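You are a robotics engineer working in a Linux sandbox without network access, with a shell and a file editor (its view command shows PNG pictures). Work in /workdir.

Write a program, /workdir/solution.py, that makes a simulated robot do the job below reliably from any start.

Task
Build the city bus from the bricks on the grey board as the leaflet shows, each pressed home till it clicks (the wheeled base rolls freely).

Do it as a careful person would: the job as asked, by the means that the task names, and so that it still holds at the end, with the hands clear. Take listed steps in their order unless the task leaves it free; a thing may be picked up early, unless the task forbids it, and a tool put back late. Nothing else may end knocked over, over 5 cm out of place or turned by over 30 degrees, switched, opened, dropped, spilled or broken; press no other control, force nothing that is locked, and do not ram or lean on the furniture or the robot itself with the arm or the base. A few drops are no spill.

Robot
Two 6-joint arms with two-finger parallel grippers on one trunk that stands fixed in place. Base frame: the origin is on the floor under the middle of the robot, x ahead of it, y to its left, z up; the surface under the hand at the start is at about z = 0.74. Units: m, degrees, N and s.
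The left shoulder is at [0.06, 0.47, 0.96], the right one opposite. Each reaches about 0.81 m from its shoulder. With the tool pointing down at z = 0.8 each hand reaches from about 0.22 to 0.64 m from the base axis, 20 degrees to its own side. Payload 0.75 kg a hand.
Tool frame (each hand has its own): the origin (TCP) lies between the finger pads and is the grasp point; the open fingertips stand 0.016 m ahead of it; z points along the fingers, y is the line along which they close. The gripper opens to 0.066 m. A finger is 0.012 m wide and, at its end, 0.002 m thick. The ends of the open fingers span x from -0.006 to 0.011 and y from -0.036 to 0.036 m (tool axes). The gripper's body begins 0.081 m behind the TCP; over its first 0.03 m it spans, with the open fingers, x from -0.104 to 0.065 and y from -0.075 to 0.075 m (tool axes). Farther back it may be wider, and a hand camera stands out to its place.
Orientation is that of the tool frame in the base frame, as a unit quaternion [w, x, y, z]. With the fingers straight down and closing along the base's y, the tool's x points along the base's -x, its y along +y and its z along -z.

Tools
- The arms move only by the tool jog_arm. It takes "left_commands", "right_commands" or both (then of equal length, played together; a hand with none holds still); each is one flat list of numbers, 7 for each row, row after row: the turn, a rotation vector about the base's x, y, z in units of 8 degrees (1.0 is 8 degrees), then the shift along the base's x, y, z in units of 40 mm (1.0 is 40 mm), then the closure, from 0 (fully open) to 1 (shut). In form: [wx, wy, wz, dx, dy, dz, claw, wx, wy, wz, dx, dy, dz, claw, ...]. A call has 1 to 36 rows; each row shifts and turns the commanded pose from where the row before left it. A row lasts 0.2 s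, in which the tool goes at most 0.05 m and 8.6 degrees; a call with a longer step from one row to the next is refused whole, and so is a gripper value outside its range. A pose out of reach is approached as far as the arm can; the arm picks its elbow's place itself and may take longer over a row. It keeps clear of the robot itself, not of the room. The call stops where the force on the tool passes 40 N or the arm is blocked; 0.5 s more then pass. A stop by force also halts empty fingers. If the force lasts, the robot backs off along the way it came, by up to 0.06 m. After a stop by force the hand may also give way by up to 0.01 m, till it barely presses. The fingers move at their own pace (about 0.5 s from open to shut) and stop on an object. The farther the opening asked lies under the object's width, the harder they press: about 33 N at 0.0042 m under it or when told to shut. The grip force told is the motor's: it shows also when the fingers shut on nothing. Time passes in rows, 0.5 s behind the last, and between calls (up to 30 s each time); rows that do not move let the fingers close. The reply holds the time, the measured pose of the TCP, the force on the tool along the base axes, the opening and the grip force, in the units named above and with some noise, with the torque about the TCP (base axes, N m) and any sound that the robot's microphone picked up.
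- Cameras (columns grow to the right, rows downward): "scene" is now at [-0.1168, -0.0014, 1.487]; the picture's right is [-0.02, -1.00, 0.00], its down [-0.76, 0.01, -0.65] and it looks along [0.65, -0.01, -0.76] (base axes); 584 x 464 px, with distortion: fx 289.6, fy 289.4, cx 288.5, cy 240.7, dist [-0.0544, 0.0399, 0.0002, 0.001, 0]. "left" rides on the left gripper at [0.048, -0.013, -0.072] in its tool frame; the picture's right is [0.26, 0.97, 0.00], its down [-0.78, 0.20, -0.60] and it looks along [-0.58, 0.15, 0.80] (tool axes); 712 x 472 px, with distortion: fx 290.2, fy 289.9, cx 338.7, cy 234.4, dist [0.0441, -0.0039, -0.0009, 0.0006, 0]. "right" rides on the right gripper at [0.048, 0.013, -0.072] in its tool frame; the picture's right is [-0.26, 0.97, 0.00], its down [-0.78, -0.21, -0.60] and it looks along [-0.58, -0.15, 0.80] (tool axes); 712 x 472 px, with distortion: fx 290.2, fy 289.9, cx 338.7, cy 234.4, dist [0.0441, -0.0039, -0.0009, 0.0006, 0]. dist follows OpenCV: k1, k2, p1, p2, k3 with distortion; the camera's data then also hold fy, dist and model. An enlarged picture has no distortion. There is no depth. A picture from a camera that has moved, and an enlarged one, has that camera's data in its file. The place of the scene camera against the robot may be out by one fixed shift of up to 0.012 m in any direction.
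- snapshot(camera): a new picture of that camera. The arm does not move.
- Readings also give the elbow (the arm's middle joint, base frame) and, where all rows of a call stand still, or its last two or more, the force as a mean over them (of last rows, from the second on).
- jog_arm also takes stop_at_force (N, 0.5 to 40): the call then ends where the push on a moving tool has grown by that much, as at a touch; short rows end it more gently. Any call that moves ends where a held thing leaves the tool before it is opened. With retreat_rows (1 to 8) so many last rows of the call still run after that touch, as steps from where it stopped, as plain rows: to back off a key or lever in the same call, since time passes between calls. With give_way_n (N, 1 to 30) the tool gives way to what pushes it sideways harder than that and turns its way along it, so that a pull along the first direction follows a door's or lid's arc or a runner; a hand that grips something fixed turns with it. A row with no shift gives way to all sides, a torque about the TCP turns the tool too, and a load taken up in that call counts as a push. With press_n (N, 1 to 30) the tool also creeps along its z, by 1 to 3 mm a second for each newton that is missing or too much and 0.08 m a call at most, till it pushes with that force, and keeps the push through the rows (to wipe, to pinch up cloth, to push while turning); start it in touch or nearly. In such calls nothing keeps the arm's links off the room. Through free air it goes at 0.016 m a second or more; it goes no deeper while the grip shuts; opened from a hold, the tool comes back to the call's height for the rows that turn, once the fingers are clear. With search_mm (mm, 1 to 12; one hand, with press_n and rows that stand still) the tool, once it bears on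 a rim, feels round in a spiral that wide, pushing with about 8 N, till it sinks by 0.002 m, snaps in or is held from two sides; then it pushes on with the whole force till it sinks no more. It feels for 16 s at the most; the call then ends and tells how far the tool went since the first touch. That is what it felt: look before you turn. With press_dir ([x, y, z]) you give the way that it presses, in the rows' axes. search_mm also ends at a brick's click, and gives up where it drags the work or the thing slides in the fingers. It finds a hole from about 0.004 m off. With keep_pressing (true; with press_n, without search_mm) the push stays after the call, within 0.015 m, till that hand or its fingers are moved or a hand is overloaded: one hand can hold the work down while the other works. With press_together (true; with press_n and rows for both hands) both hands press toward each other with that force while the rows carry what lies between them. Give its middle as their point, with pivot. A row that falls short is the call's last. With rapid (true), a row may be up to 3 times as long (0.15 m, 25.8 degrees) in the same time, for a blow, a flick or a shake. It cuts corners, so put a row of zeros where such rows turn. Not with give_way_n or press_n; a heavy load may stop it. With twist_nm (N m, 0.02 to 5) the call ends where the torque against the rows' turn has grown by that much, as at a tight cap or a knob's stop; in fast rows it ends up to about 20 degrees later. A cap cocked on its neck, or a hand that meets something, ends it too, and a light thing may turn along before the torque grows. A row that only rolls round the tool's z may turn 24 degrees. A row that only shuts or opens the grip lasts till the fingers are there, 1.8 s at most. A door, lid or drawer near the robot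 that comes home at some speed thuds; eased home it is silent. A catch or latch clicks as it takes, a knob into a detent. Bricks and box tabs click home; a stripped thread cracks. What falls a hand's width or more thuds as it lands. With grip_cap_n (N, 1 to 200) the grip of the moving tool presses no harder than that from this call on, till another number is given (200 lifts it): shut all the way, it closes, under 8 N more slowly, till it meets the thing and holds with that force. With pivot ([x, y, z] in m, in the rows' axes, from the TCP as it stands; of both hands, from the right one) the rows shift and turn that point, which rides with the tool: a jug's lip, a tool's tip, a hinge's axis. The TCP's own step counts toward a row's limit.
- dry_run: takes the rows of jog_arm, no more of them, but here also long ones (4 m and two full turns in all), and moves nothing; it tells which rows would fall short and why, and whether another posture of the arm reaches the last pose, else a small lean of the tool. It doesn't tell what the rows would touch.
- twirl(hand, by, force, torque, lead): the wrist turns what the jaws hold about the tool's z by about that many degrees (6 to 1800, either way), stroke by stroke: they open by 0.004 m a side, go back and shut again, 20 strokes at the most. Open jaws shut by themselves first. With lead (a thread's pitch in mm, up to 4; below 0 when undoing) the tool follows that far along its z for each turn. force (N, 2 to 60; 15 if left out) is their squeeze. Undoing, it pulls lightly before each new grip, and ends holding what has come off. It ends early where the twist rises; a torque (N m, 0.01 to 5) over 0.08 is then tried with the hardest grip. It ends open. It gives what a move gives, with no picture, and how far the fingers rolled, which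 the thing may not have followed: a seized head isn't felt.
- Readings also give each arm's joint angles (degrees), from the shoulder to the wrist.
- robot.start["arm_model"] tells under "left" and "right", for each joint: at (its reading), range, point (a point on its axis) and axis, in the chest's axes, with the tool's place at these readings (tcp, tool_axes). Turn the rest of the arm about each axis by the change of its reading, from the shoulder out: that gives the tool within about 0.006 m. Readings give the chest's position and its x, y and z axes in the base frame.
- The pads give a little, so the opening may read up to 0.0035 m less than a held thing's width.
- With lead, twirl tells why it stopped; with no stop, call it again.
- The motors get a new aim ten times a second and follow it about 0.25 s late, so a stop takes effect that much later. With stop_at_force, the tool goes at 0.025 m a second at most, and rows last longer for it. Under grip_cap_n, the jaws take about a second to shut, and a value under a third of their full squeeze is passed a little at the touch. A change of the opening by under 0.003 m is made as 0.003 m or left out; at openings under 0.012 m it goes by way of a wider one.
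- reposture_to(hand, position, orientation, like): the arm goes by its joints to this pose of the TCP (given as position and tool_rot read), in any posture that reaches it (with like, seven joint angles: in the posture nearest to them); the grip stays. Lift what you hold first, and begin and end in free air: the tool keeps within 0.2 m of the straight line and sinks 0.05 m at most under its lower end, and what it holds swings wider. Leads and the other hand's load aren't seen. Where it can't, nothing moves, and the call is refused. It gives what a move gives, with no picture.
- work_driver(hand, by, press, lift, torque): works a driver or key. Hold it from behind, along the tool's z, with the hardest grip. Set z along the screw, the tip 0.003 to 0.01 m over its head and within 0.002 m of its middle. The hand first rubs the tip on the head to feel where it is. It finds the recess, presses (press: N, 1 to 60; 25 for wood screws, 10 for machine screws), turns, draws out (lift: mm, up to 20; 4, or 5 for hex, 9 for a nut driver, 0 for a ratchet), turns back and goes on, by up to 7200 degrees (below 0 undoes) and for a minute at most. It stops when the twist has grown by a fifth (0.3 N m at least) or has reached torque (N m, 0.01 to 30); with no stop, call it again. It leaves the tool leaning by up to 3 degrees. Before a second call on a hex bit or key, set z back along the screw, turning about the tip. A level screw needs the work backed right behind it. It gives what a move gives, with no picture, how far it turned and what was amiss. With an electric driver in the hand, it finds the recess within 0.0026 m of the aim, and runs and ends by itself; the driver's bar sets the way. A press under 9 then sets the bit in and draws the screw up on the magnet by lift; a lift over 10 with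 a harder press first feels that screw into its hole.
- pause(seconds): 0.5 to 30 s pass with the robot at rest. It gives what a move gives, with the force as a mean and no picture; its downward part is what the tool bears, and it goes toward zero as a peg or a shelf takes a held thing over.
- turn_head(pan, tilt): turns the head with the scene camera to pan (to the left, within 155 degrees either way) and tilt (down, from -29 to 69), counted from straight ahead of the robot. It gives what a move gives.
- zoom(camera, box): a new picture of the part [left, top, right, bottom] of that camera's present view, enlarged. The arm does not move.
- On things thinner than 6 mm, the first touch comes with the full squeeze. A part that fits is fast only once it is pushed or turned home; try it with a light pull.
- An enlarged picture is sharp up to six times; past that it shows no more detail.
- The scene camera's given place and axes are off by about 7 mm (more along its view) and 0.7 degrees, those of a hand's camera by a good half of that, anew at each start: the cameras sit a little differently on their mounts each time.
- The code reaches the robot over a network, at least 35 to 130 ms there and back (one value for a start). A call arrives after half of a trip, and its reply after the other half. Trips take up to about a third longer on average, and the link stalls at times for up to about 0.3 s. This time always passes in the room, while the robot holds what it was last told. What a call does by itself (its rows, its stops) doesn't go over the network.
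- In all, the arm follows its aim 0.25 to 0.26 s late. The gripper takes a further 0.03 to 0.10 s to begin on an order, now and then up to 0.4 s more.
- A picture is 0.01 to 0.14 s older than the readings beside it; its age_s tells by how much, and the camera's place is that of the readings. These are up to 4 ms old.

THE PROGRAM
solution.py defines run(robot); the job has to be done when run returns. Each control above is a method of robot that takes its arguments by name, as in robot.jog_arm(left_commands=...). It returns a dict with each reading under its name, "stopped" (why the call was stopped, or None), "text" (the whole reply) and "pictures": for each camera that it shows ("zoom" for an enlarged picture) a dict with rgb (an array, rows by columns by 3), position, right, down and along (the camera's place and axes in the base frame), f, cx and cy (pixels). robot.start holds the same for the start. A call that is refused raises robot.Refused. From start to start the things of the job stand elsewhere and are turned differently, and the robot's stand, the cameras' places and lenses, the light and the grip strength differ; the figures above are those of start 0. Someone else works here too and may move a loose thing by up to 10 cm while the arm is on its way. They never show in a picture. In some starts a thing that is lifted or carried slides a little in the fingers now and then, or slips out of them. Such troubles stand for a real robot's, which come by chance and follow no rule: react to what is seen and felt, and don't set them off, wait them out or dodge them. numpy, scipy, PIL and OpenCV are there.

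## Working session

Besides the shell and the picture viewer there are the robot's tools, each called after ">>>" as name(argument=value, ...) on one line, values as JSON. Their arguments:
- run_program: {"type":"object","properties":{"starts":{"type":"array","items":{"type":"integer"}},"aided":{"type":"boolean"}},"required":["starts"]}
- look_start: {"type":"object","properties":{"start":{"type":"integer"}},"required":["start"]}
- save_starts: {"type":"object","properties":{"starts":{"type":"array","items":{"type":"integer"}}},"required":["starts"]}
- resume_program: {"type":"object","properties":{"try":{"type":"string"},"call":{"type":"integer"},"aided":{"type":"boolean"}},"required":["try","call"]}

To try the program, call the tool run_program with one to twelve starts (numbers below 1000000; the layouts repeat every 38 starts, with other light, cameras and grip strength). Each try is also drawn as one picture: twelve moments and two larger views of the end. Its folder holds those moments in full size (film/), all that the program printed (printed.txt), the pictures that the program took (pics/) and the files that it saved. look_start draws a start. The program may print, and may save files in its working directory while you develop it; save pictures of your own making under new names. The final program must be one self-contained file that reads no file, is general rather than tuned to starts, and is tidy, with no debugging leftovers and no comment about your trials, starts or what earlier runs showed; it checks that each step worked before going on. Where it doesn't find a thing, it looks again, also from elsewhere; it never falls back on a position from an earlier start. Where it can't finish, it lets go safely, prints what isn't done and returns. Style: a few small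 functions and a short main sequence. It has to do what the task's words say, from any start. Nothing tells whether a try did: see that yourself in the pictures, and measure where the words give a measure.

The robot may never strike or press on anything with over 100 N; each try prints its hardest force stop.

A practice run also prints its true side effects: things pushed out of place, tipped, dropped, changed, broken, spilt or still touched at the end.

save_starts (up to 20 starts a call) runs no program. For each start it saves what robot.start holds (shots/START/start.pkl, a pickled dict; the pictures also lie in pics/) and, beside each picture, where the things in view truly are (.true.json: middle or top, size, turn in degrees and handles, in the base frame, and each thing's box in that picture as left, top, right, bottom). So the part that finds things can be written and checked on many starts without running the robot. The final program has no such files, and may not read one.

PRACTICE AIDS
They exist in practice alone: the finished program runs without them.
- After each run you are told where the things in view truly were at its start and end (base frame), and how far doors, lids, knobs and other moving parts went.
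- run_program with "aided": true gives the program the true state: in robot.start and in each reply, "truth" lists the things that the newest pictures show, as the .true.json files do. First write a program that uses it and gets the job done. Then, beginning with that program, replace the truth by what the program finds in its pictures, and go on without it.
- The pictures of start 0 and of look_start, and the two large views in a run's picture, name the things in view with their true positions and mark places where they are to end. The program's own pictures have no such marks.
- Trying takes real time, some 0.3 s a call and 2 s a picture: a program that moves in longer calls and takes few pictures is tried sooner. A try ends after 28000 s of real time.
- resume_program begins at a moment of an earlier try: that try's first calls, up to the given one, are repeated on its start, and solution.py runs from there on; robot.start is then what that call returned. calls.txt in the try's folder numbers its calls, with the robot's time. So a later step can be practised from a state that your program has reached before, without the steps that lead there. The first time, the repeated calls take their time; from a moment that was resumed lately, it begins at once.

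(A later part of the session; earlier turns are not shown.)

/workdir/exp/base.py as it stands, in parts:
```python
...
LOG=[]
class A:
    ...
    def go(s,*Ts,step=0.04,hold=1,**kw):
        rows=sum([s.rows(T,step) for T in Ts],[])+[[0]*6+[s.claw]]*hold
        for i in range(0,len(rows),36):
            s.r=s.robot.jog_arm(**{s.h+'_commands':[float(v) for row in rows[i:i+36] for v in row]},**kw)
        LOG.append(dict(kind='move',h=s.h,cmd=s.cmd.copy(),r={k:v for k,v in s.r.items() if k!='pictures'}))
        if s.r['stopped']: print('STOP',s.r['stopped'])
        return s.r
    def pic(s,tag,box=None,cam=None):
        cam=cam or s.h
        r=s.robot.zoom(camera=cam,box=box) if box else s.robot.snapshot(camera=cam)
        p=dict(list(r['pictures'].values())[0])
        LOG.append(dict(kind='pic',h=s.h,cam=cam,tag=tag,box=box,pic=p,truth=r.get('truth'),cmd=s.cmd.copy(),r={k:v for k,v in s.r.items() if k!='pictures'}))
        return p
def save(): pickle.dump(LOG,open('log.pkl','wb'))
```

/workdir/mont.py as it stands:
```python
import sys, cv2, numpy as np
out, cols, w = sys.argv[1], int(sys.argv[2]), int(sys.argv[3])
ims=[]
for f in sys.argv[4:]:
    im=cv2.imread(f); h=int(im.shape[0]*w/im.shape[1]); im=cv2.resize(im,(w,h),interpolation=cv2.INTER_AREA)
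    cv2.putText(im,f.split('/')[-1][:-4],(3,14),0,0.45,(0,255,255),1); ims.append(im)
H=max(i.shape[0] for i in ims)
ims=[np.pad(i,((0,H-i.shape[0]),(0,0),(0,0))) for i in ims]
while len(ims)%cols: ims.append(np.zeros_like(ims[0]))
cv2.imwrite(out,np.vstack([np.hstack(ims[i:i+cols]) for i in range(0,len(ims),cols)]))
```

View /workdir/tmp/a.png

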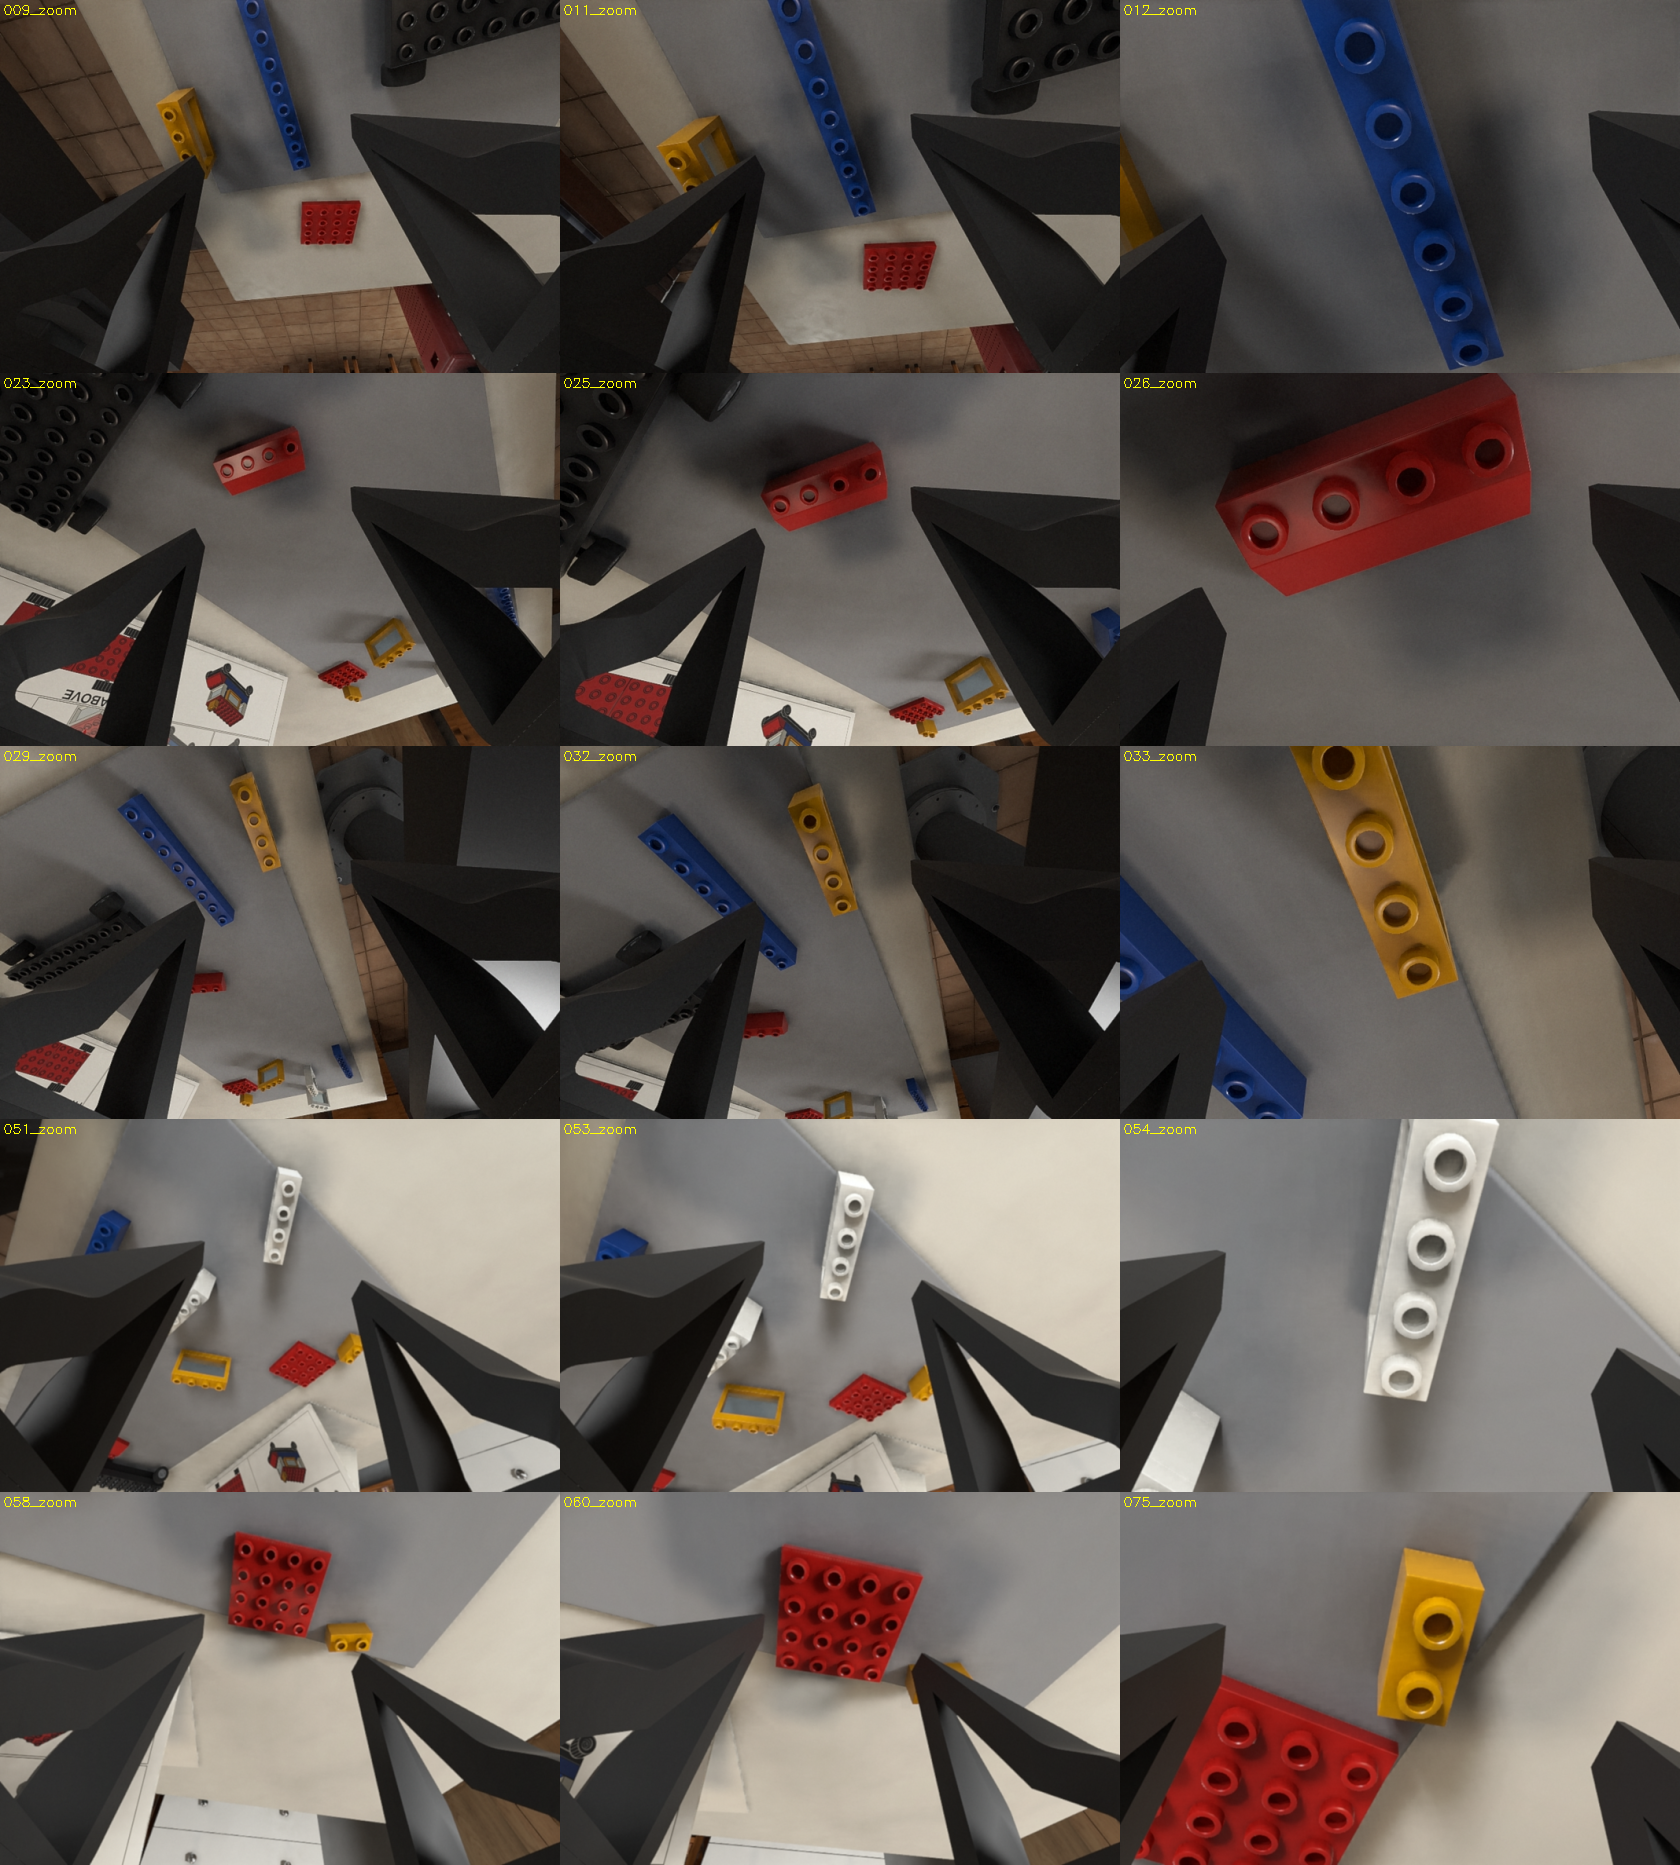

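View /workdir/tmp/b.png

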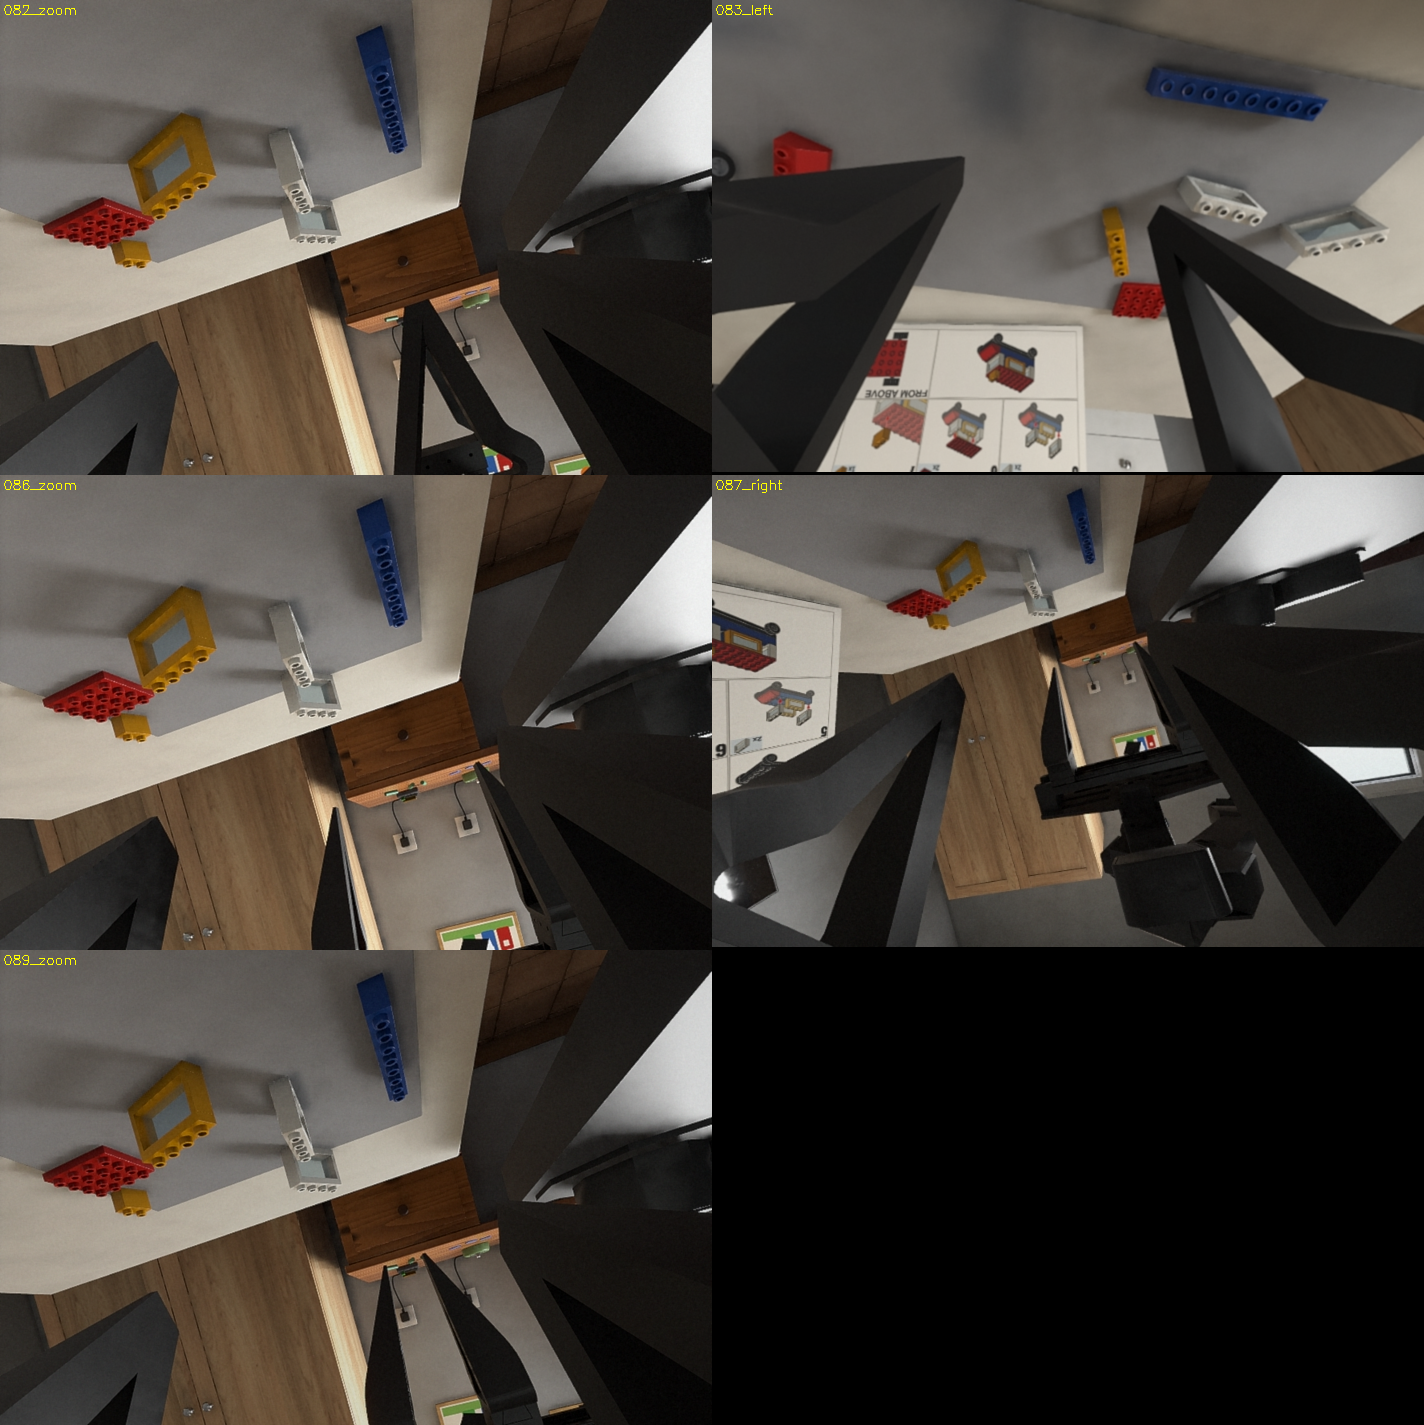

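```bash
cd /workdir; mkdir -p src
cat > src/a_geom.py <<'EOF'
"""Builds the city bus of the leaflet, brick by brick, guided by the cameras."""
import itertools

import cv2
import numpy as np
from numpy.linalg import inv, norm
from scipy.spatial import ConvexHull
from scipy.spatial.transform import Rotation

X, Y, Z = np.eye(3)


# ---------------------------------------------------------------- poses

def frame(shift=(0, 0, 0), turn=(0, 0, 0)):
    """A 4x4 pose from a shift (m) and a rotation vector (degrees)."""
    pose = np.eye(4)
    pose[:3, :3] = cv2.Rodrigues(np.radians(np.asarray(turn, float)))[0]
    pose[:3, 3] = shift
    return pose


def turn_of(pose):
    return Rotation.from_matrix(pose[:3, :3]).as_rotvec(degrees=True)


def carry(pose, points):
    return np.asarray(points) @ pose[:3, :3].T + pose[:3, 3]


def gap(start, end):
    """The shift and the turn, in the outer axes, that lead from one pose to another."""
    return end[:3, 3] - start[:3, 3], turn_of(end[:3, :3] @ start[:3, :3].T)


def moved(pose, shift=(0, 0, 0), turn=(0, 0, 0), about=None):
    """A pose turned about a point (its origin by default) and shifted, in the outer axes."""
    about = pose[:3, 3] if about is None else np.asarray(about)
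    return frame(about + shift, turn) @ frame(-about) @ pose


def unit(vectors):
    return vectors / np.maximum(norm(vectors, axis=-1, keepdims=True), 1e-12)


def heading(pose):
    return np.degrees(np.arctan2(pose[1, 0], pose[0, 0]))


EOF
cat > src/b_shapes.py <<'EOF'
# ---------------------------------------------------------------- shapes

PITCH, BRICK, PLATE, PLAY = 0.016, 0.0192, 0.0064, 0.0001
STUD_HEIGHT, STUD_RADIUS, STUD_BORE = 0.0042, 0.0048, 0.0031
DECK = 0.032
SPACING = 0.0015


def segment(start, end):
    """Samples (point, tangent) along a straight edge."""
    start, end = np.asarray(start, float), np.asarray(end, float)
    count = max(2, round(norm(end - start) / SPACING))
    points = start + np.outer((np.arange(count) + 0.5) / count, end - start)
    return np.stack([points, np.tile(unit(end - start), (count, 1))], 1)


def outline(corners):
    return np.concatenate([segment(a, b) for a, b in zip(corners, np.roll(corners, -1, 0))])


def circle(centre, radius, count, first=X, second=Y):
    angle = (np.arange(count)[:, None] + 0.5) * 2 * np.pi / count
    outward = np.cos(angle) * first + np.sin(angle) * second
    return np.stack([centre + radius * outward, np.cos(angle) * second - np.sin(angle) * first], 1)


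def solid(corners):
    """The face planes of a convex body, repeated up to a fixed number."""
    planes = np.unique(ConvexHull(corners).equations.round(6), axis=0)
    return np.resize(planes, (10, 4))


class Shape:
    """Edges to look for in a picture, and the convex bodies that can hide them."""

    def __init__(self, edges=(), solids=()):
        self.edges = np.concatenate([np.empty((0, 2, 3)), *edges])
        self.solids = np.reshape(solids, (-1, 10, 4))

    def __add__(self, other):
        return Shape([self.edges, other.edges], np.concatenate([self.solids, other.solids]))

    def at(self, pose):
        edges = np.stack([carry(pose, self.edges[:, 0]), self.edges[:, 1] @ pose[:3, :3].T], 1)
        return Shape([edges], self.solids @ inv(pose))

    def hides(self, eye, points):
        """Which points lie behind one of the bodies, seen from the eye."""
        hidden = np.zeros(len(points), bool)
        for planes in self.solids:
            height = points @ planes[:, :3].T + planes[:, 3] + 0.0001
            rise = (eye - points) @ planes[:, :3].T + 1e-12
            crossing = -height / rise
            enters = np.where(rise < 0, crossing, 0).max(1)
            hidden |= enters < np.where(rise > 0, crossing, 1).min(1)
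        return hidden


def prism(profile, length):
    """A (y, z) profile drawn out along x."""
    near, far = (np.array([(side * length / 2, y, z) for y, z in profile]) for side in (-1, 1))
    edges = [outline(near), outline(far)] + [segment(a, b) for a, b in zip(near, far)]
    return Shape(edges, [solid(np.vstack([near, far]))])


def block(columns, rows, top, bottom=0.0):
    half = rows * PITCH / 2 - PLAY
    return prism([(-half, bottom), (half, bottom), (half, top), (-half, top)], columns * PITCH - 2 * PLAY)


def studs(columns, rows, level, aside=0.0):
    top = STUD_HEIGHT * Z
    rings = [circle(top, STUD_RADIUS, 16), circle(top, STUD_BORE, 14), circle(0 * Z, STUD_RADIUS, 12)]
    corners = np.vstack([circle(end, STUD_RADIUS, 8)[:, 0] for end in (top, -0.001 * Z)])
    stud = Shape(rings, [solid(corners)])
    places = itertools.product(np.arange(columns) - (columns - 1) / 2, np.arange(rows) - (rows - 1) / 2)
    return sum((stud.at(frame((i * PITCH, j * PITCH + aside, level))) for i, j in places), Shape())


def brick_shape(columns, rows, height):
    return block(columns, rows, height) + studs(columns, rows, height)


def window_shape():
    opening = [(-0.0265, 0.0065), (0.0265, 0.0065), (0.0265, 0.0325), (-0.0265, 0.0325)]
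    faces = [outline([(x, side * (PITCH / 2 - PLAY), z) for x, z in opening]) for side in (-1, 1)]
    return brick_shape(4, 1, 2 * BRICK) + Shape(faces)


def slope_shape():
    half = PITCH - PLAY
    profile = [(-half, 0), (half, 0), (half, BRICK), (0, BRICK), (-half, 0.004)]
    return prism(profile, 4 * PITCH - 2 * PLAY) + studs(4, 1, BRICK, PITCH / 2)


def base_shape():
    shape = block(10, 4, DECK, 0.0192) + studs(10, 4, DECK)
    for x, y in itertools.product((-0.065, 0.065), (-0.040, 0.040)):
        hubs = [np.array([x, y + side * 0.005, 0.014]) for side in (-1, 1)]
        corners = np.vstack([circle(hub, 0.014, 8, X, Z)[:, 0] for hub in hubs])
        shape += Shape([circle(hub, 0.014, 24, X, Z) for hub in hubs], [solid(corners)])
    return shape


EOF
cat > src/c_view.py <<'EOF'
# ---------------------------------------------------------------- pictures

def sample(image, pixels):
    """Bilinear values of an image at an array (a, b, 2) of pixels."""
    return cv2.remap(image, pixels.astype(np.float32), None, cv2.INTER_LINEAR)


class View:
    """An undistorted picture, its camera's pose and the edges in it."""

    def __init__(self, picture, camera=None):
        self.rgb, self.focal = picture["rgb"], picture["f"]
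        self.middle = np.array([picture["cx"], picture["cy"]])
        self.camera = self.told(picture) if camera is None else camera
        self.covered = np.zeros(self.rgb.shape[:2], np.uint8)
        tones = cv2.GaussianBlur(np.sqrt(self.rgb.astype(np.float32) + 6), (0, 0), 0.8)
        across, down = (cv2.Scharr(tones, -1, *order) / 32 for order in ((1, 0), (0, 1)))
        self.edges = np.dstack([(across ** 2 - down ** 2).sum(2), 2 * (across * down).sum(2)])
        self.edges /= max(12 * np.median(norm(self.edges, axis=2)), 0.002)

    @staticmethod
    def told(picture):
        camera = frame(picture["position"])
        axes = np.transpose([picture[name] for name in ("right", "down", "along")])
        camera[:3, :3] = Rotation.from_matrix(axes).as_matrix()
        return camera

    def project(self, points):
        local = carry(inv(self.camera), points)
        return self.focal * local[..., :2] / np.maximum(local[..., 2:], 0.002) + self.middle

    def ground(self, pixels, level):
        """The points at a given height that some pixels show."""
        flat = (np.asarray(pixels, float) - self.middle) / self.focal
        rays = flat @ self.camera[:3, :2].T + self.camera[:3, 2]
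        return self.camera[:3, 3] + rays * (level - self.camera[2, 3]) / rays[..., 2:]

    def shows(self, pixels):
        return sample(1 - self.covered, pixels[:, None])[:, 0] > 0

    def visible(self, shape, pose, others=Shape()):
        """The edge samples of a shape that this picture should show."""
        eye, points = self.camera[:3, 3], carry(pose, shape.edges[:, 0])
        seen = self.shows(self.project(points))
        seen[seen] = ~(shape.at(pose) + others).hides(eye, points[seen])
        return shape.edges[seen]

    def trace(self, edges, pose):
        """Points in space, their pixels and the edges' normals in the picture."""
        points = carry(pose, edges[:, 0])
        pixels = self.project(points)
        along = unit(self.project(points + 1e-4 * edges[:, 1] @ pose[:3, :3].T) - pixels)
        return points, pixels, along[:, ::-1] * (1, -1)

    @staticmethod
    def response(field, pixels, normals):
        """How strongly edges with these normals show at an array (edge, trial, 2) of pixels."""
        doubled = np.stack([normals[:, 0] ** 2 - normals[:, 1] ** 2, 2 * normals.prod(1)], 1)
        return (sample(field, pixels) @ doubled[:, :, None].astype(np.float32))[..., 0]

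    def support(self, edges, pose):
        """For each edge sample, 0 to 1: is there an edge right at it in the picture?"""
        _, pixels, normals = self.trace(edges, pose)
        steps = np.array([-0.5, 0, 0.5, -2.5, 2.5])
        profile = self.response(self.edges, pixels[:, None] + steps[:, None] * normals[:, None], normals).clip(0)
        at, beside = profile[:, :3].max(1), profile[:, 3:].max(1)
        return at / (at + 1 + 0.5 * beside)

    def refine(self, shape, pose, spread, others=Shape(), blurs=(4, 2.5, 1.5, 1), expected=None):
        """Pulls a shape onto the picture's edges; spread is its freedom (m, degrees) in its own axes."""
        expected = pose if expected is None else expected
        stiffness = np.diag(1 / np.square(spread))
        for blur in blurs:
            edges = self.visible(shape, pose, others)
            if len(edges) < 20:
                return pose, 0.0
            for _ in range(6):
                slopes, offsets, weights = self.pulls(edges, pose, blur)
                drift = inv(expected) @ pose
                push = slopes.T @ (weights * offsets) - stiffness @ np.r_[drift[:3, 3], turn_of(drift)]
                step = np.linalg.solve(slopes.T @ (weights[:, None] * slopes) + stiffness, push)
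                pose = pose @ frame(step[:3], step[3:])
        return pose, float(self.support(edges, pose).mean())

    def pulls(self, edges, pose, blur):
        """Per edge sample: pixels moved per change of pose, way to the nearest edge, and trust."""
        points, pixels, normals = self.trace(edges, pose)
        steps = np.arange(-3 * blur, 3 * blur + 0.1, 0.5)
        profile = self.response(self.edges, pixels[:, None] + steps[:, None] * normals[:, None], normals).clip(0)
        before, here, after = profile[:, :-2], profile[:, 1:-1], profile[:, 2:]
        places = steps[1:-1] + 0.25 * ((after - before) / (2 * here - before - after + 1e-9)).clip(-1, 1)
        odds = np.where((here > before) & (here >= after), here / np.sqrt(1 + here), 0)
        odds = odds * np.exp(-0.5 * (places / blur) ** 2)
        total = odds.sum(1)
        local = np.concatenate([np.broadcast_to(np.eye(3), (len(edges), 3, 3)),
                                np.radians(np.cross(np.eye(3), edges[:, :1]))], 1)
        nudged = self.project(points[:, None] + 1e-5 * local @ pose[:3, :3].T) - pixels[:, None]
        slopes = (nudged * normals[:, None]).sum(2) / 1e-5
        return slopes, (odds * places).sum(1) / (total + 1e-9), total / (total + 1) / (8 * blur ** 2)

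    def search(self, shape, poses, reach, others=Shape(), keep=4, blur=2.0):
        """The best matches when each pose is slid across the picture by up to reach (m)."""
        field = cv2.GaussianBlur(self.edges / (1 + norm(self.edges, axis=2, keepdims=True)), (0, 0), blur)
        found = []
        for pose in poses:
            edges = self.visible(shape, pose, others)
            if len(edges) < 20:
                continue
            points, pixels, normals = self.trace(edges[::1 + len(edges) // 500], pose)
            metres = carry(inv(self.camera), points)[:, 2].mean() / self.focal
            steps = np.arange(-np.ceil(reach / metres / blur), np.ceil(reach / metres / blur) + 1) * blur
            slides = np.dstack(np.meshgrid(steps, steps))
            scores = self.response(field, pixels[:, None] + slides.reshape(-1, 2), normals)
            scores = scores.mean(0).reshape(len(steps), -1)
            for peak in zip(*np.nonzero(scores >= cv2.dilate(scores, np.ones((5, 5))))):
                found.append((scores[peak], pose, self.camera[:3, :2] @ slides[peak] * metres))
        found.sort(key=lambda match: -match[0])
        return [moved(pose, shift) for _, pose, shift in found[:keep]]


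EOF
cat > dev.py <<'EOF'
import glob, pickle, sys, time, json
for f in sorted(glob.glob('/workdir/src/[a-y]_*.py')): exec(compile(open(f).read(), f, 'exec'))
np.set_printoptions(precision=2, suppress=True, linewidth=200)
def draw(v, shape, pose, im=None, others=None, col=(0,255,0), up=2):
    if im is None: im=cv2.resize(v.rgb[:,:,::-1],None,fx=up,fy=up,interpolation=cv2.INTER_CUBIC)
    e=v.visible(shape,pose,others or Shape())
    if len(e)==0: return im
    for p in v.trace(e,pose)[1]:
        cv2.circle(im,tuple(np.round(((p+0.5)*up-0.5)*8).astype(int)),6,col,-1,cv2.LINE_AA,3)
    return im
def grid(ims,cols,out='/workdir/tmp/a.png',w=None):
    if w: ims=[cv2.resize(i,(w,int(i.shape[0]*w/i.shape[1])),interpolation=cv2.INTER_AREA) for i in ims]
    H=max(i.shape[0] for i in ims); W=max(i.shape[1] for i in ims)
    ims=[np.pad(i,((0,H-i.shape[0]),(0,W-i.shape[1]),(0,0))) for i in ims]
    while len(ims)%cols: ims.append(np.zeros_like(ims[0]))
    cv2.imwrite(out,np.vstack([np.hstack(ims[i:i+cols]) for i in range(0,len(ims),cols)]))
SH={'black wheeled base':base_shape(),'blue one-by-eight brick':brick_shape(8,1,BRICK),'red two-by-four sloped brick':slope_shape(),
 'yellow one-by-four window frame':window_shape(),'white one-by-four window frame':window_shape(),'red four-by-four building plate':brick_shape(4,4,PLATE),'yellow one-by-two brick':brick_shape(2,1,BRICK)}
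def tpose(t):
    return frame((*t['centre'][:2],t['foot_top_z'][0]),(0,0,t['yaw']+(90 if 'slope' in t['name'] else 0)))
EOF
cat > t1.py <<'EOF'
exec(open('dev.py').read())
L=pickle.load(open('runs/004_start0/log.pkl','rb'))
things=[t for t in L[0]['r']['truth'] if t['name'] in SH]
pics=[l for l in L if l['kind']=='pic']
ims=[]; out=[]
for i,t in enumerate(things):
    sh=SH[t['name']]; T=tpose(t); last=None
    for l in pics[3*i:3*i+3]:
        t0=time.time(); v=View(l['pic'])
        sp=[.01,.01,.01,4,4,4]
        if last is None: c=v.search(sh,[moved(T,(0,0,dz),(0,0,a)) for a in(-4,-2,0,2,4) for dz in (-.006,0,.006)],0.025)
        else: c=v.search(sh,[last],0.008,keep=2)
        res=[v.refine(sh,p,sp) for p in c]
        P,s=max(res,key=lambda r:r[1]); last=P
        E=T@inv(P)
        tcp=np.array(l['r'][l['h']+'_position'])
        print(l['h'][0],l['tag'][:10],l['tag'][-4:],np.round([r[1] for r in res],2),'tcp err',(carry(E,tcp)-tcp)*1000,'rot',turn_of(E),'lag',(tcp-l['cmd'][:3,3])*1000,np.array(l['r'][l['h']+'_joint angles']).round(),round(time.time()-t0,1))
        out.append((l['tag'],P))
        if 'zoom' in l['tag']: ims.append(draw(v,sh,P))
pickle.dump(out,open('tmp/fits.pkl','wb'))
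grid([ims[i] for i in (0,1,3,4,7,8)],2,w=850)
EOF
python3 t1.py
```

```text
r black whee e hi [0.66 0.66 0.66 0.46] tcp err [0.29 0.76 2.81] rot [ 3.6   1.11 -3.66] lag [-3.8 -2.  -0.5] [24. 32.  0. 77.  1. 71. 20.] 1.1
r black whee e lo [0.69 0.37] tcp err [ 0.33 -0.44  2.91] rot [ 3.6   0.82 -4.19] lag [-1.1 -0.6  3. ] [24. 38.  0. 81.  1. 61. 20.] 0.4
r black whee zoom [0.7  0.19] tcp err [ 0.22 -0.77  2.8 ] rot [ 3.7   1.05 -4.15] lag [-1.1 -0.6  3. ] [24. 38.  0. 81.  1. 61. 20.] 0.3
r blue one-b k hi [0.71 0.71 0.71 0.71] tcp err [-4.94  0.21  2.47] rot [ 3.9  -1.38 -3.78] lag [-1.5 -1.6  0.2] [ 29.   8.   0. 118.  -1.  54. 111.] 0.4
r blue one-b k lo [0.72 0.62] tcp err [-3.33 -0.83  2.75] rot [ 4.04 -2.58 -4.35] lag [0.2 0.5 6.8] [ 29.  16.   0. 122.  -1.  42. 112.] 0.1
r blue one-b zoom [0.74 0.49] tcp err [-3.5  -0.51  4.67] rot [ 4.93 -2.56 -4.43] lag [0.2 0.5 6.8] [ 29.  16.   0. 122.  -1.  42. 112.] 0.1
l blue one-b k hi [0.74 0.74 0.74 0.74] tcp err [ 0.26 -2.6  -2.25] rot [ 0.5   0.24 -4.04] lag [-1.1 -1.   6.4] [ 50.  13.   0. 110.   1.  57. -39.] 0.3
l blue one-b k lo [0.72 0.46] tcp err [-4.55 -3.11 -2.62] rot [ 0.86 -1.59 -3.99] lag [-1.5 -0.7  5.5] [ 50.  21.   0. 113.   1.  46. -39.] 0.1
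l blue one-b zoom [0.78 0.52] tcp err [-4.78 -2.93 -2.07] rot [ 1.08 -1.61 -3.94] lag [-1.5 -0.7  5.5] [ 50.  21.   0. 113.   1.  46. -39.] 0.1
r red two-by k hi [0.77 0.77 0.77 0.77] tcp err [-0.46  4.09  3.24] rot [ 1.58  2.45 -3.28] lag [-1.2 -3.9 -0.1] [ 39.  32.   0.  80.   1.  69. -32.] 0.4
r red two-by k lo [0.72 0.46] tcp err [-0.21  2.42  2.57] rot [ 1.32  2.36 -3.7 ] lag [-0.3 -3.2  5.1] [ 39.  38.   0.  83.   1.  60. -33.] 0.1
r red two-by zoom [0.58 0.3 ] tcp err [0.03 3.08 2.79] rot [ 0.23  2.53 -3.91] lag [-0.3 -3.2  5.1] [ 39.  38.   0.  83.   1.  60. -33.] 0.1
r yellow one e hi [0.72 0.72 0.72 0.72] tcp err [0.31 4.43 2.42] rot [ 2.54  2.52 -3.33] lag [-1.   0.3  1.7] [ 32.  -6.   0. 131.   1.  56. -56.] 0.4
r yellow one e lo [0.71 0.52] tcp err [-0.48  1.87  2.55] rot [ 2.44  1.55 -4.19] lag [ 0.7 -0.5  5.5] [ 32.   3.   0. 136.   2.  41. -57.] 0.1
r yellow one zoom [0.78 0.52] tcp err [-0.13  2.15  2.11] rot [ 2.44  1.69 -4.43] lag [ 0.7 -0.5  5.5] [ 32.   3.   0. 136.   2.  41. -57.] 0.1
l yellow one e hi [0.77 0.77 0.77 0.77] tcp err [-0.2  -6.04 -1.27] rot [ 0.81 -2.05 -3.87] lag [-3.4  3.1 -0.6] [40. 35.  0. 71. -0. 74. 65.] 0.4
l yellow one e lo [0.72 0.53] tcp err [ 0.24 -7.55 -1.2 ] rot [ 1.47 -1.68 -4.27] lag [-2.2  1.8  4.2] [40. 40.  0. 75. -0. 65. 65.] 0.1
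l yellow one zoom [0.74 0.56] tcp err [-0.1  -5.41 -0.61] rot [-1.77 -1.76 -3.82] lag [-2.2  1.8  4.2] [40. 40.  0. 75. -0. 65. 65.] 0.1
l white one- e hi [0.83 0.83 0.83 0.83] tcp err [ 3.8 -3.7 -3. ] rot [ 0.75 -1.39 -4.4 ] lag [-3.   1.9 -6.4] [ 38.  18.   0. 100.  -1.  63. 124.] 0.6
l white one- e lo [0.84 0.43] tcp err [ 3.44 -3.64 -2.39] rot [ 0.51 -1.41 -4.55] lag [-2.   0.7  6.1] [ 38.  23.   0. 104.  -1.  53. 124.] 0.2
l white one- zoom [0.81 0.6 ] tcp err [ 3.45 -3.67 -2.55] rot [ 0.62 -1.58 -4.52] lag [-2.   0.7  6.1] [ 38.  23.   0. 104.  -1.  53. 124.] 0.1
l white one- e hi [0.77 0.77 0.77 0.77] tcp err [-1.59 -2.35 -3.09] rot [ 1.57 -0.72 -4.31] lag [-4.2  0.3 -2.5] [ 21.  10.   0. 112.   1.  60. -39.] 0.5
l white one- e lo [0.8  0.72] tcp err [-3.9  -2.75 -1.99] rot [ 1.45 -1.43 -4.22] lag [-2.5  0.   6.8] [ 21.  16.   0. 116.   1.  48. -39.] 0.1
l white one- zoom [0.73 0.55] tcp err [-3.88 -3.05 -1.26] rot [ 1.98 -1.11 -4.26] lag [-2.5  0.   6.8] [ 21.  16.   0. 116.   1.  48. -39.] 0.1
l red four-b e hi [0.7 0.7 0.7 0.7] tcp err [ 2.26 -6.82 -1.83] rot [ 1.92 -0.12 -3.44] lag [-4.9  2.2 -1.1] [27. 48.  0. 54.  0. 78. 33.] 0.6
l red four-b e lo [0.76 0.41] tcp err [ 0.11 -6.15 -1.9 ] rot [ 1.54 -1.03 -3.63] lag [-2.4  1.1  3.1] [27. 53.  0. 57.  0. 70. 33.] 0.2
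l red four-b zoom [0.71 0.24] tcp err [-0.11 -6.07 -2.22] rot [ 1.42 -1.4  -3.77] lag [-2.4  1.1  3.1] [27. 53.  0. 57.  0. 70. 33.] 0.2
r red four-b e hi [0.71 0.71 0.71 0.71] tcp err [3.34 4.54 3.82] rot [ 0.37  1.08 -4.3 ] lag [-5.5 -0.4  2.7] [  0.   8.   0. 122.   1.  51. -82.] 0.5
r red four-b e lo [0.74 0.5 ] tcp err [ 0.85 -1.03  2.16] rot [ 1.74 -0.05 -5.07] lag [-0.4 -1.1  7.1] [  0.  18.   0. 124.   1.  39. -82.] 0.2
r red four-b zoom [0.74 0.22] tcp err [ 0.66 -1.24  2.03] rot [ 1.95 -0.32 -5.12] lag [-0.4 -1.1  7.1] [  0.  18.   0. 124.   1.  39. -82.] 0.2
l yellow one k hi [0.74 0.74 0.74 0.74] tcp err [-0.86 -0.09  1.77] rot [ 0.75  0.45 -4.99] lag [ -6.4   1.2 -15.5] [ 20.  47.   0.  57.   1.  79. -50.] 0.2
l yellow one k lo [0.77 0.17] tcp err [-5.09 -1.39 -0.11] rot [ 1.36 -2.31 -3.95] lag [-3.7  0.   4.6] [ 20.  49.   0.  61.   1.  71. -50.] 0.1
l yellow one zoom [0.8  0.36] tcp err [-4.79 -1.62 -0.97] rot [ 1.32 -2.03 -3.45] lag [-3.7  0.   4.6] [ 20.  49.   0.  61.   1.  71. -50.] 0.1
```

View /workdir/tmp/a.png

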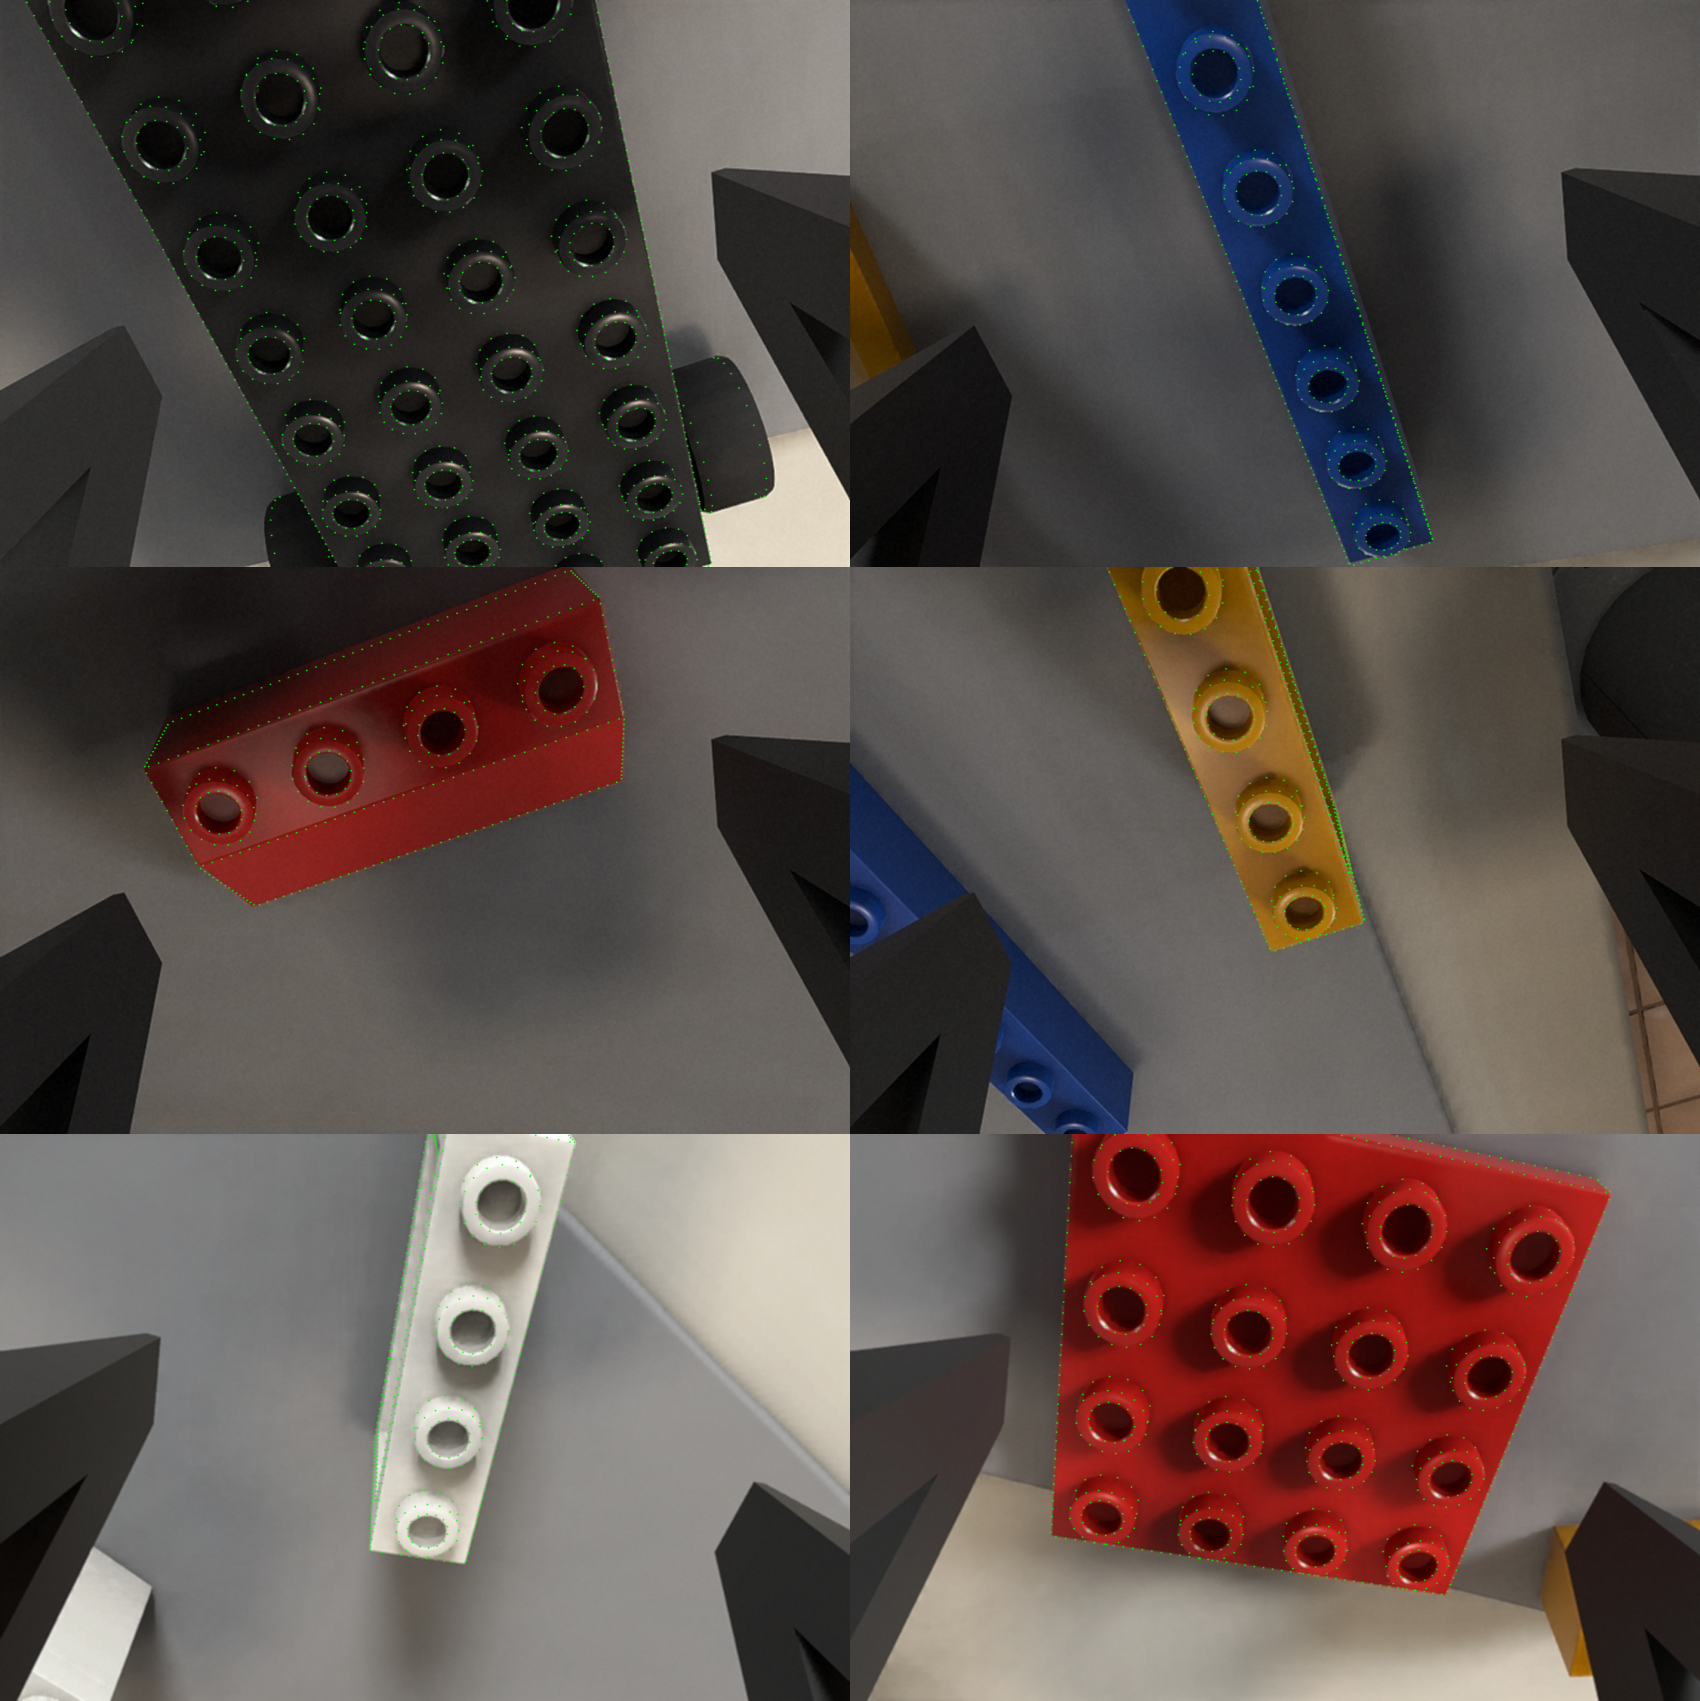

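```bash
cd /workdir; cat > t2.py <<'EOF'
exec(open('dev.py').read())
L=pickle.load(open('runs/004_start0/log.pkl','rb'))
pics=[l for l in L if l['kind']=='pic']; fits=pickle.load(open('tmp/fits.pkl','rb'))
mk={'bla':base_shape,'blu':lambda:brick_shape(8,1,BRICK),'red t':slope_shape,'yellow one-by-f':window_shape,'whi':window_shape,'red f':lambda:brick_shape(4,4,PLATE),'yellow one-by-t':lambda:brick_shape(2,1,BRICK)}
V=[(View(l['pic']),f) for l,f in zip(pics,fits) if 'zoom' in f[0]]
def ev():
    s=[]
    for v,(tag,P) in V:
        sh=[m for k,m in mk.items() if tag.startswith(k)][0]()
        s.append(v.refine(sh,P,[.01,.01,.01,4,4,4],blurs=(2,1))[1])
    return np.array(s)
for name,vals in [('STUD_RADIUS',[.0045,.0046,.0047,.0048]),('STUD_BORE',[.0028,.0029,.003,.0031]),('PLAY',[0,.0001,.0002,.0003]),('STUD_HEIGHT',[.0036,.0038,.004,.0042,.0044])]*2:
    r=[]
    for x in vals:
        globals()[name]=x; s=ev(); r.append(s.mean())
    print(name,vals,[round(a,3) for a in r])
    globals()[name]=vals[np.argmax(r)]
EOF
python3 t2.py
python3 -c "
import cv2,numpy as np
a=cv2.imread('runs/004_start0/pics/054_zoom.png')[0:130,350:490]; b=cv2.imread('runs/004_start0/pics/075_zoom.png')[110:240,330:470]; c=cv2.imread('runs/004_start0/pics/026_zoom.png')[130:260,120:260]; d=cv2.imread('runs/004_start0/pics/005_zoom.png')[220:350,440:580]
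cv2.imwrite('tmp/a.png',cv2.resize(np.hstack([a,b,c,cv2.convertScaleAbs(d,alpha=2.5)]),None,fx=3,fy=3,interpolation=cv2.INTER_CUBIC))"
cat > exp/e3.py <<'EOF'
def run(robot):
    L,R=A(robot,'left'),A(robot,'right')
    LOG.append(dict(kind='start',r=dict(robot.start)))
    try:
        for a,o,s in((L,R,1),(R,L,-1)):
            o.go(down((0.25,-s*0.40,1.0),0))
            a.go(down((0.38,0.0,0.80),0))
            for c in (0,0.25,0.5,0.75,1):
                a.claw=c; a.go(hold=2); a.pic('finger',[0,0,712,472]); a.pic('fingerz',[180,90,520,315])
            a.claw=0
            a.go(down((0.38,0.0,0.90),0))
        a=R
        R.go(down((0.25,-0.40,1.0),0))
        robot.turn_head(pan=0,tilt=52)
        R.pic('scene',cam='scene')
        R.pic('scenebase',[330,195,410,260],cam='scene')
        R.go(frame((0.50,-0.12,0.86),(-10,0,0))@down((0,0,0),-90)); R.pic('baseside',[120,0,560,292])
        R.go(frame((0.37,-0.2,0.86),(0,0,0))@down((0,0,0),-20)); R.pic('baseend',[120,0,560,292])
        R.go(frame((0.44,-0.06,0.82),(0,0,0))@down((0,0,0),-60)); R.pic('slope',[120,0,560,292])
        R.go(frame((0.36,-0.12,0.82),(0,0,0))@down((0,0,0),-20)); R.pic('slope',[120,0,560,292])
        R.go(down((0.25,-0.40,1.0),0))
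        L.go(down((0.40,0.2,0.95),0)); L.go(down((0.30,0.22,0.84),0)); L.pic('window',[120,0,560,292]); L.go(down((0.25,0.40,1.0),0))
        R.claw=1
        R.go(down((0.38,0.0,0.80),0))
        for z in np.r_[np.arange(0.775,0.715,-0.004),np.arange(0.72,0.78,0.006)]:
            r=R.go(down((0.38,0.0,z),0),hold=2)
            print(round(z,3),r['right_position'],r['right_mean force'],r['right_moment'],r['right_joint angles'])
            if r['stopped']: break
    finally: save()
EOF
cat exp/base.py exp/e3.py > solution.py
```

```text
STUD_RADIUS [0.0045, 0.0046, 0.0047, 0.0048] [np.float64(0.721), np.float64(0.741), np.float64(0.747), np.float64(0.736)]
STUD_BORE [0.0028, 0.0029, 0.003, 0.0031] [np.float64(0.772), np.float64(0.781), np.float64(0.772), np.float64(0.747)]
PLAY [0, 0.0001, 0.0002, 0.0003] [np.float64(0.762), np.float64(0.781), np.float64(0.792), np.float64(0.793)]
STUD_HEIGHT [0.0036, 0.0038, 0.004, 0.0042, 0.0044] [np.float64(0.778), np.float64(0.788), np.float64(0.793), np.float64(0.793), np.float64(0.79)]
STUD_RADIUS [0.0045, 0.0046, 0.0047, 0.0048] [np.float64(0.774), np.float64(0.791), np.float64(0.793), np.float64(0.778)]
STUD_BORE [0.0028, 0.0029, 0.003, 0.0031] [np.float64(0.787), np.float64(0.793), np.float64(0.785), np.float64(0.756)]
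PLAY [0, 0.0001, 0.0002, 0.0003] [np.float64(0.762), np.float64(0.781), np.float64(0.792), np.float64(0.793)]
STUD_HEIGHT [0.0036, 0.0038, 0.004, 0.0042, 0.0044] [np.float64(0.778), np.float64(0.788), np.float64(0.793), np.float64(0.793), np.float64(0.79)]
```

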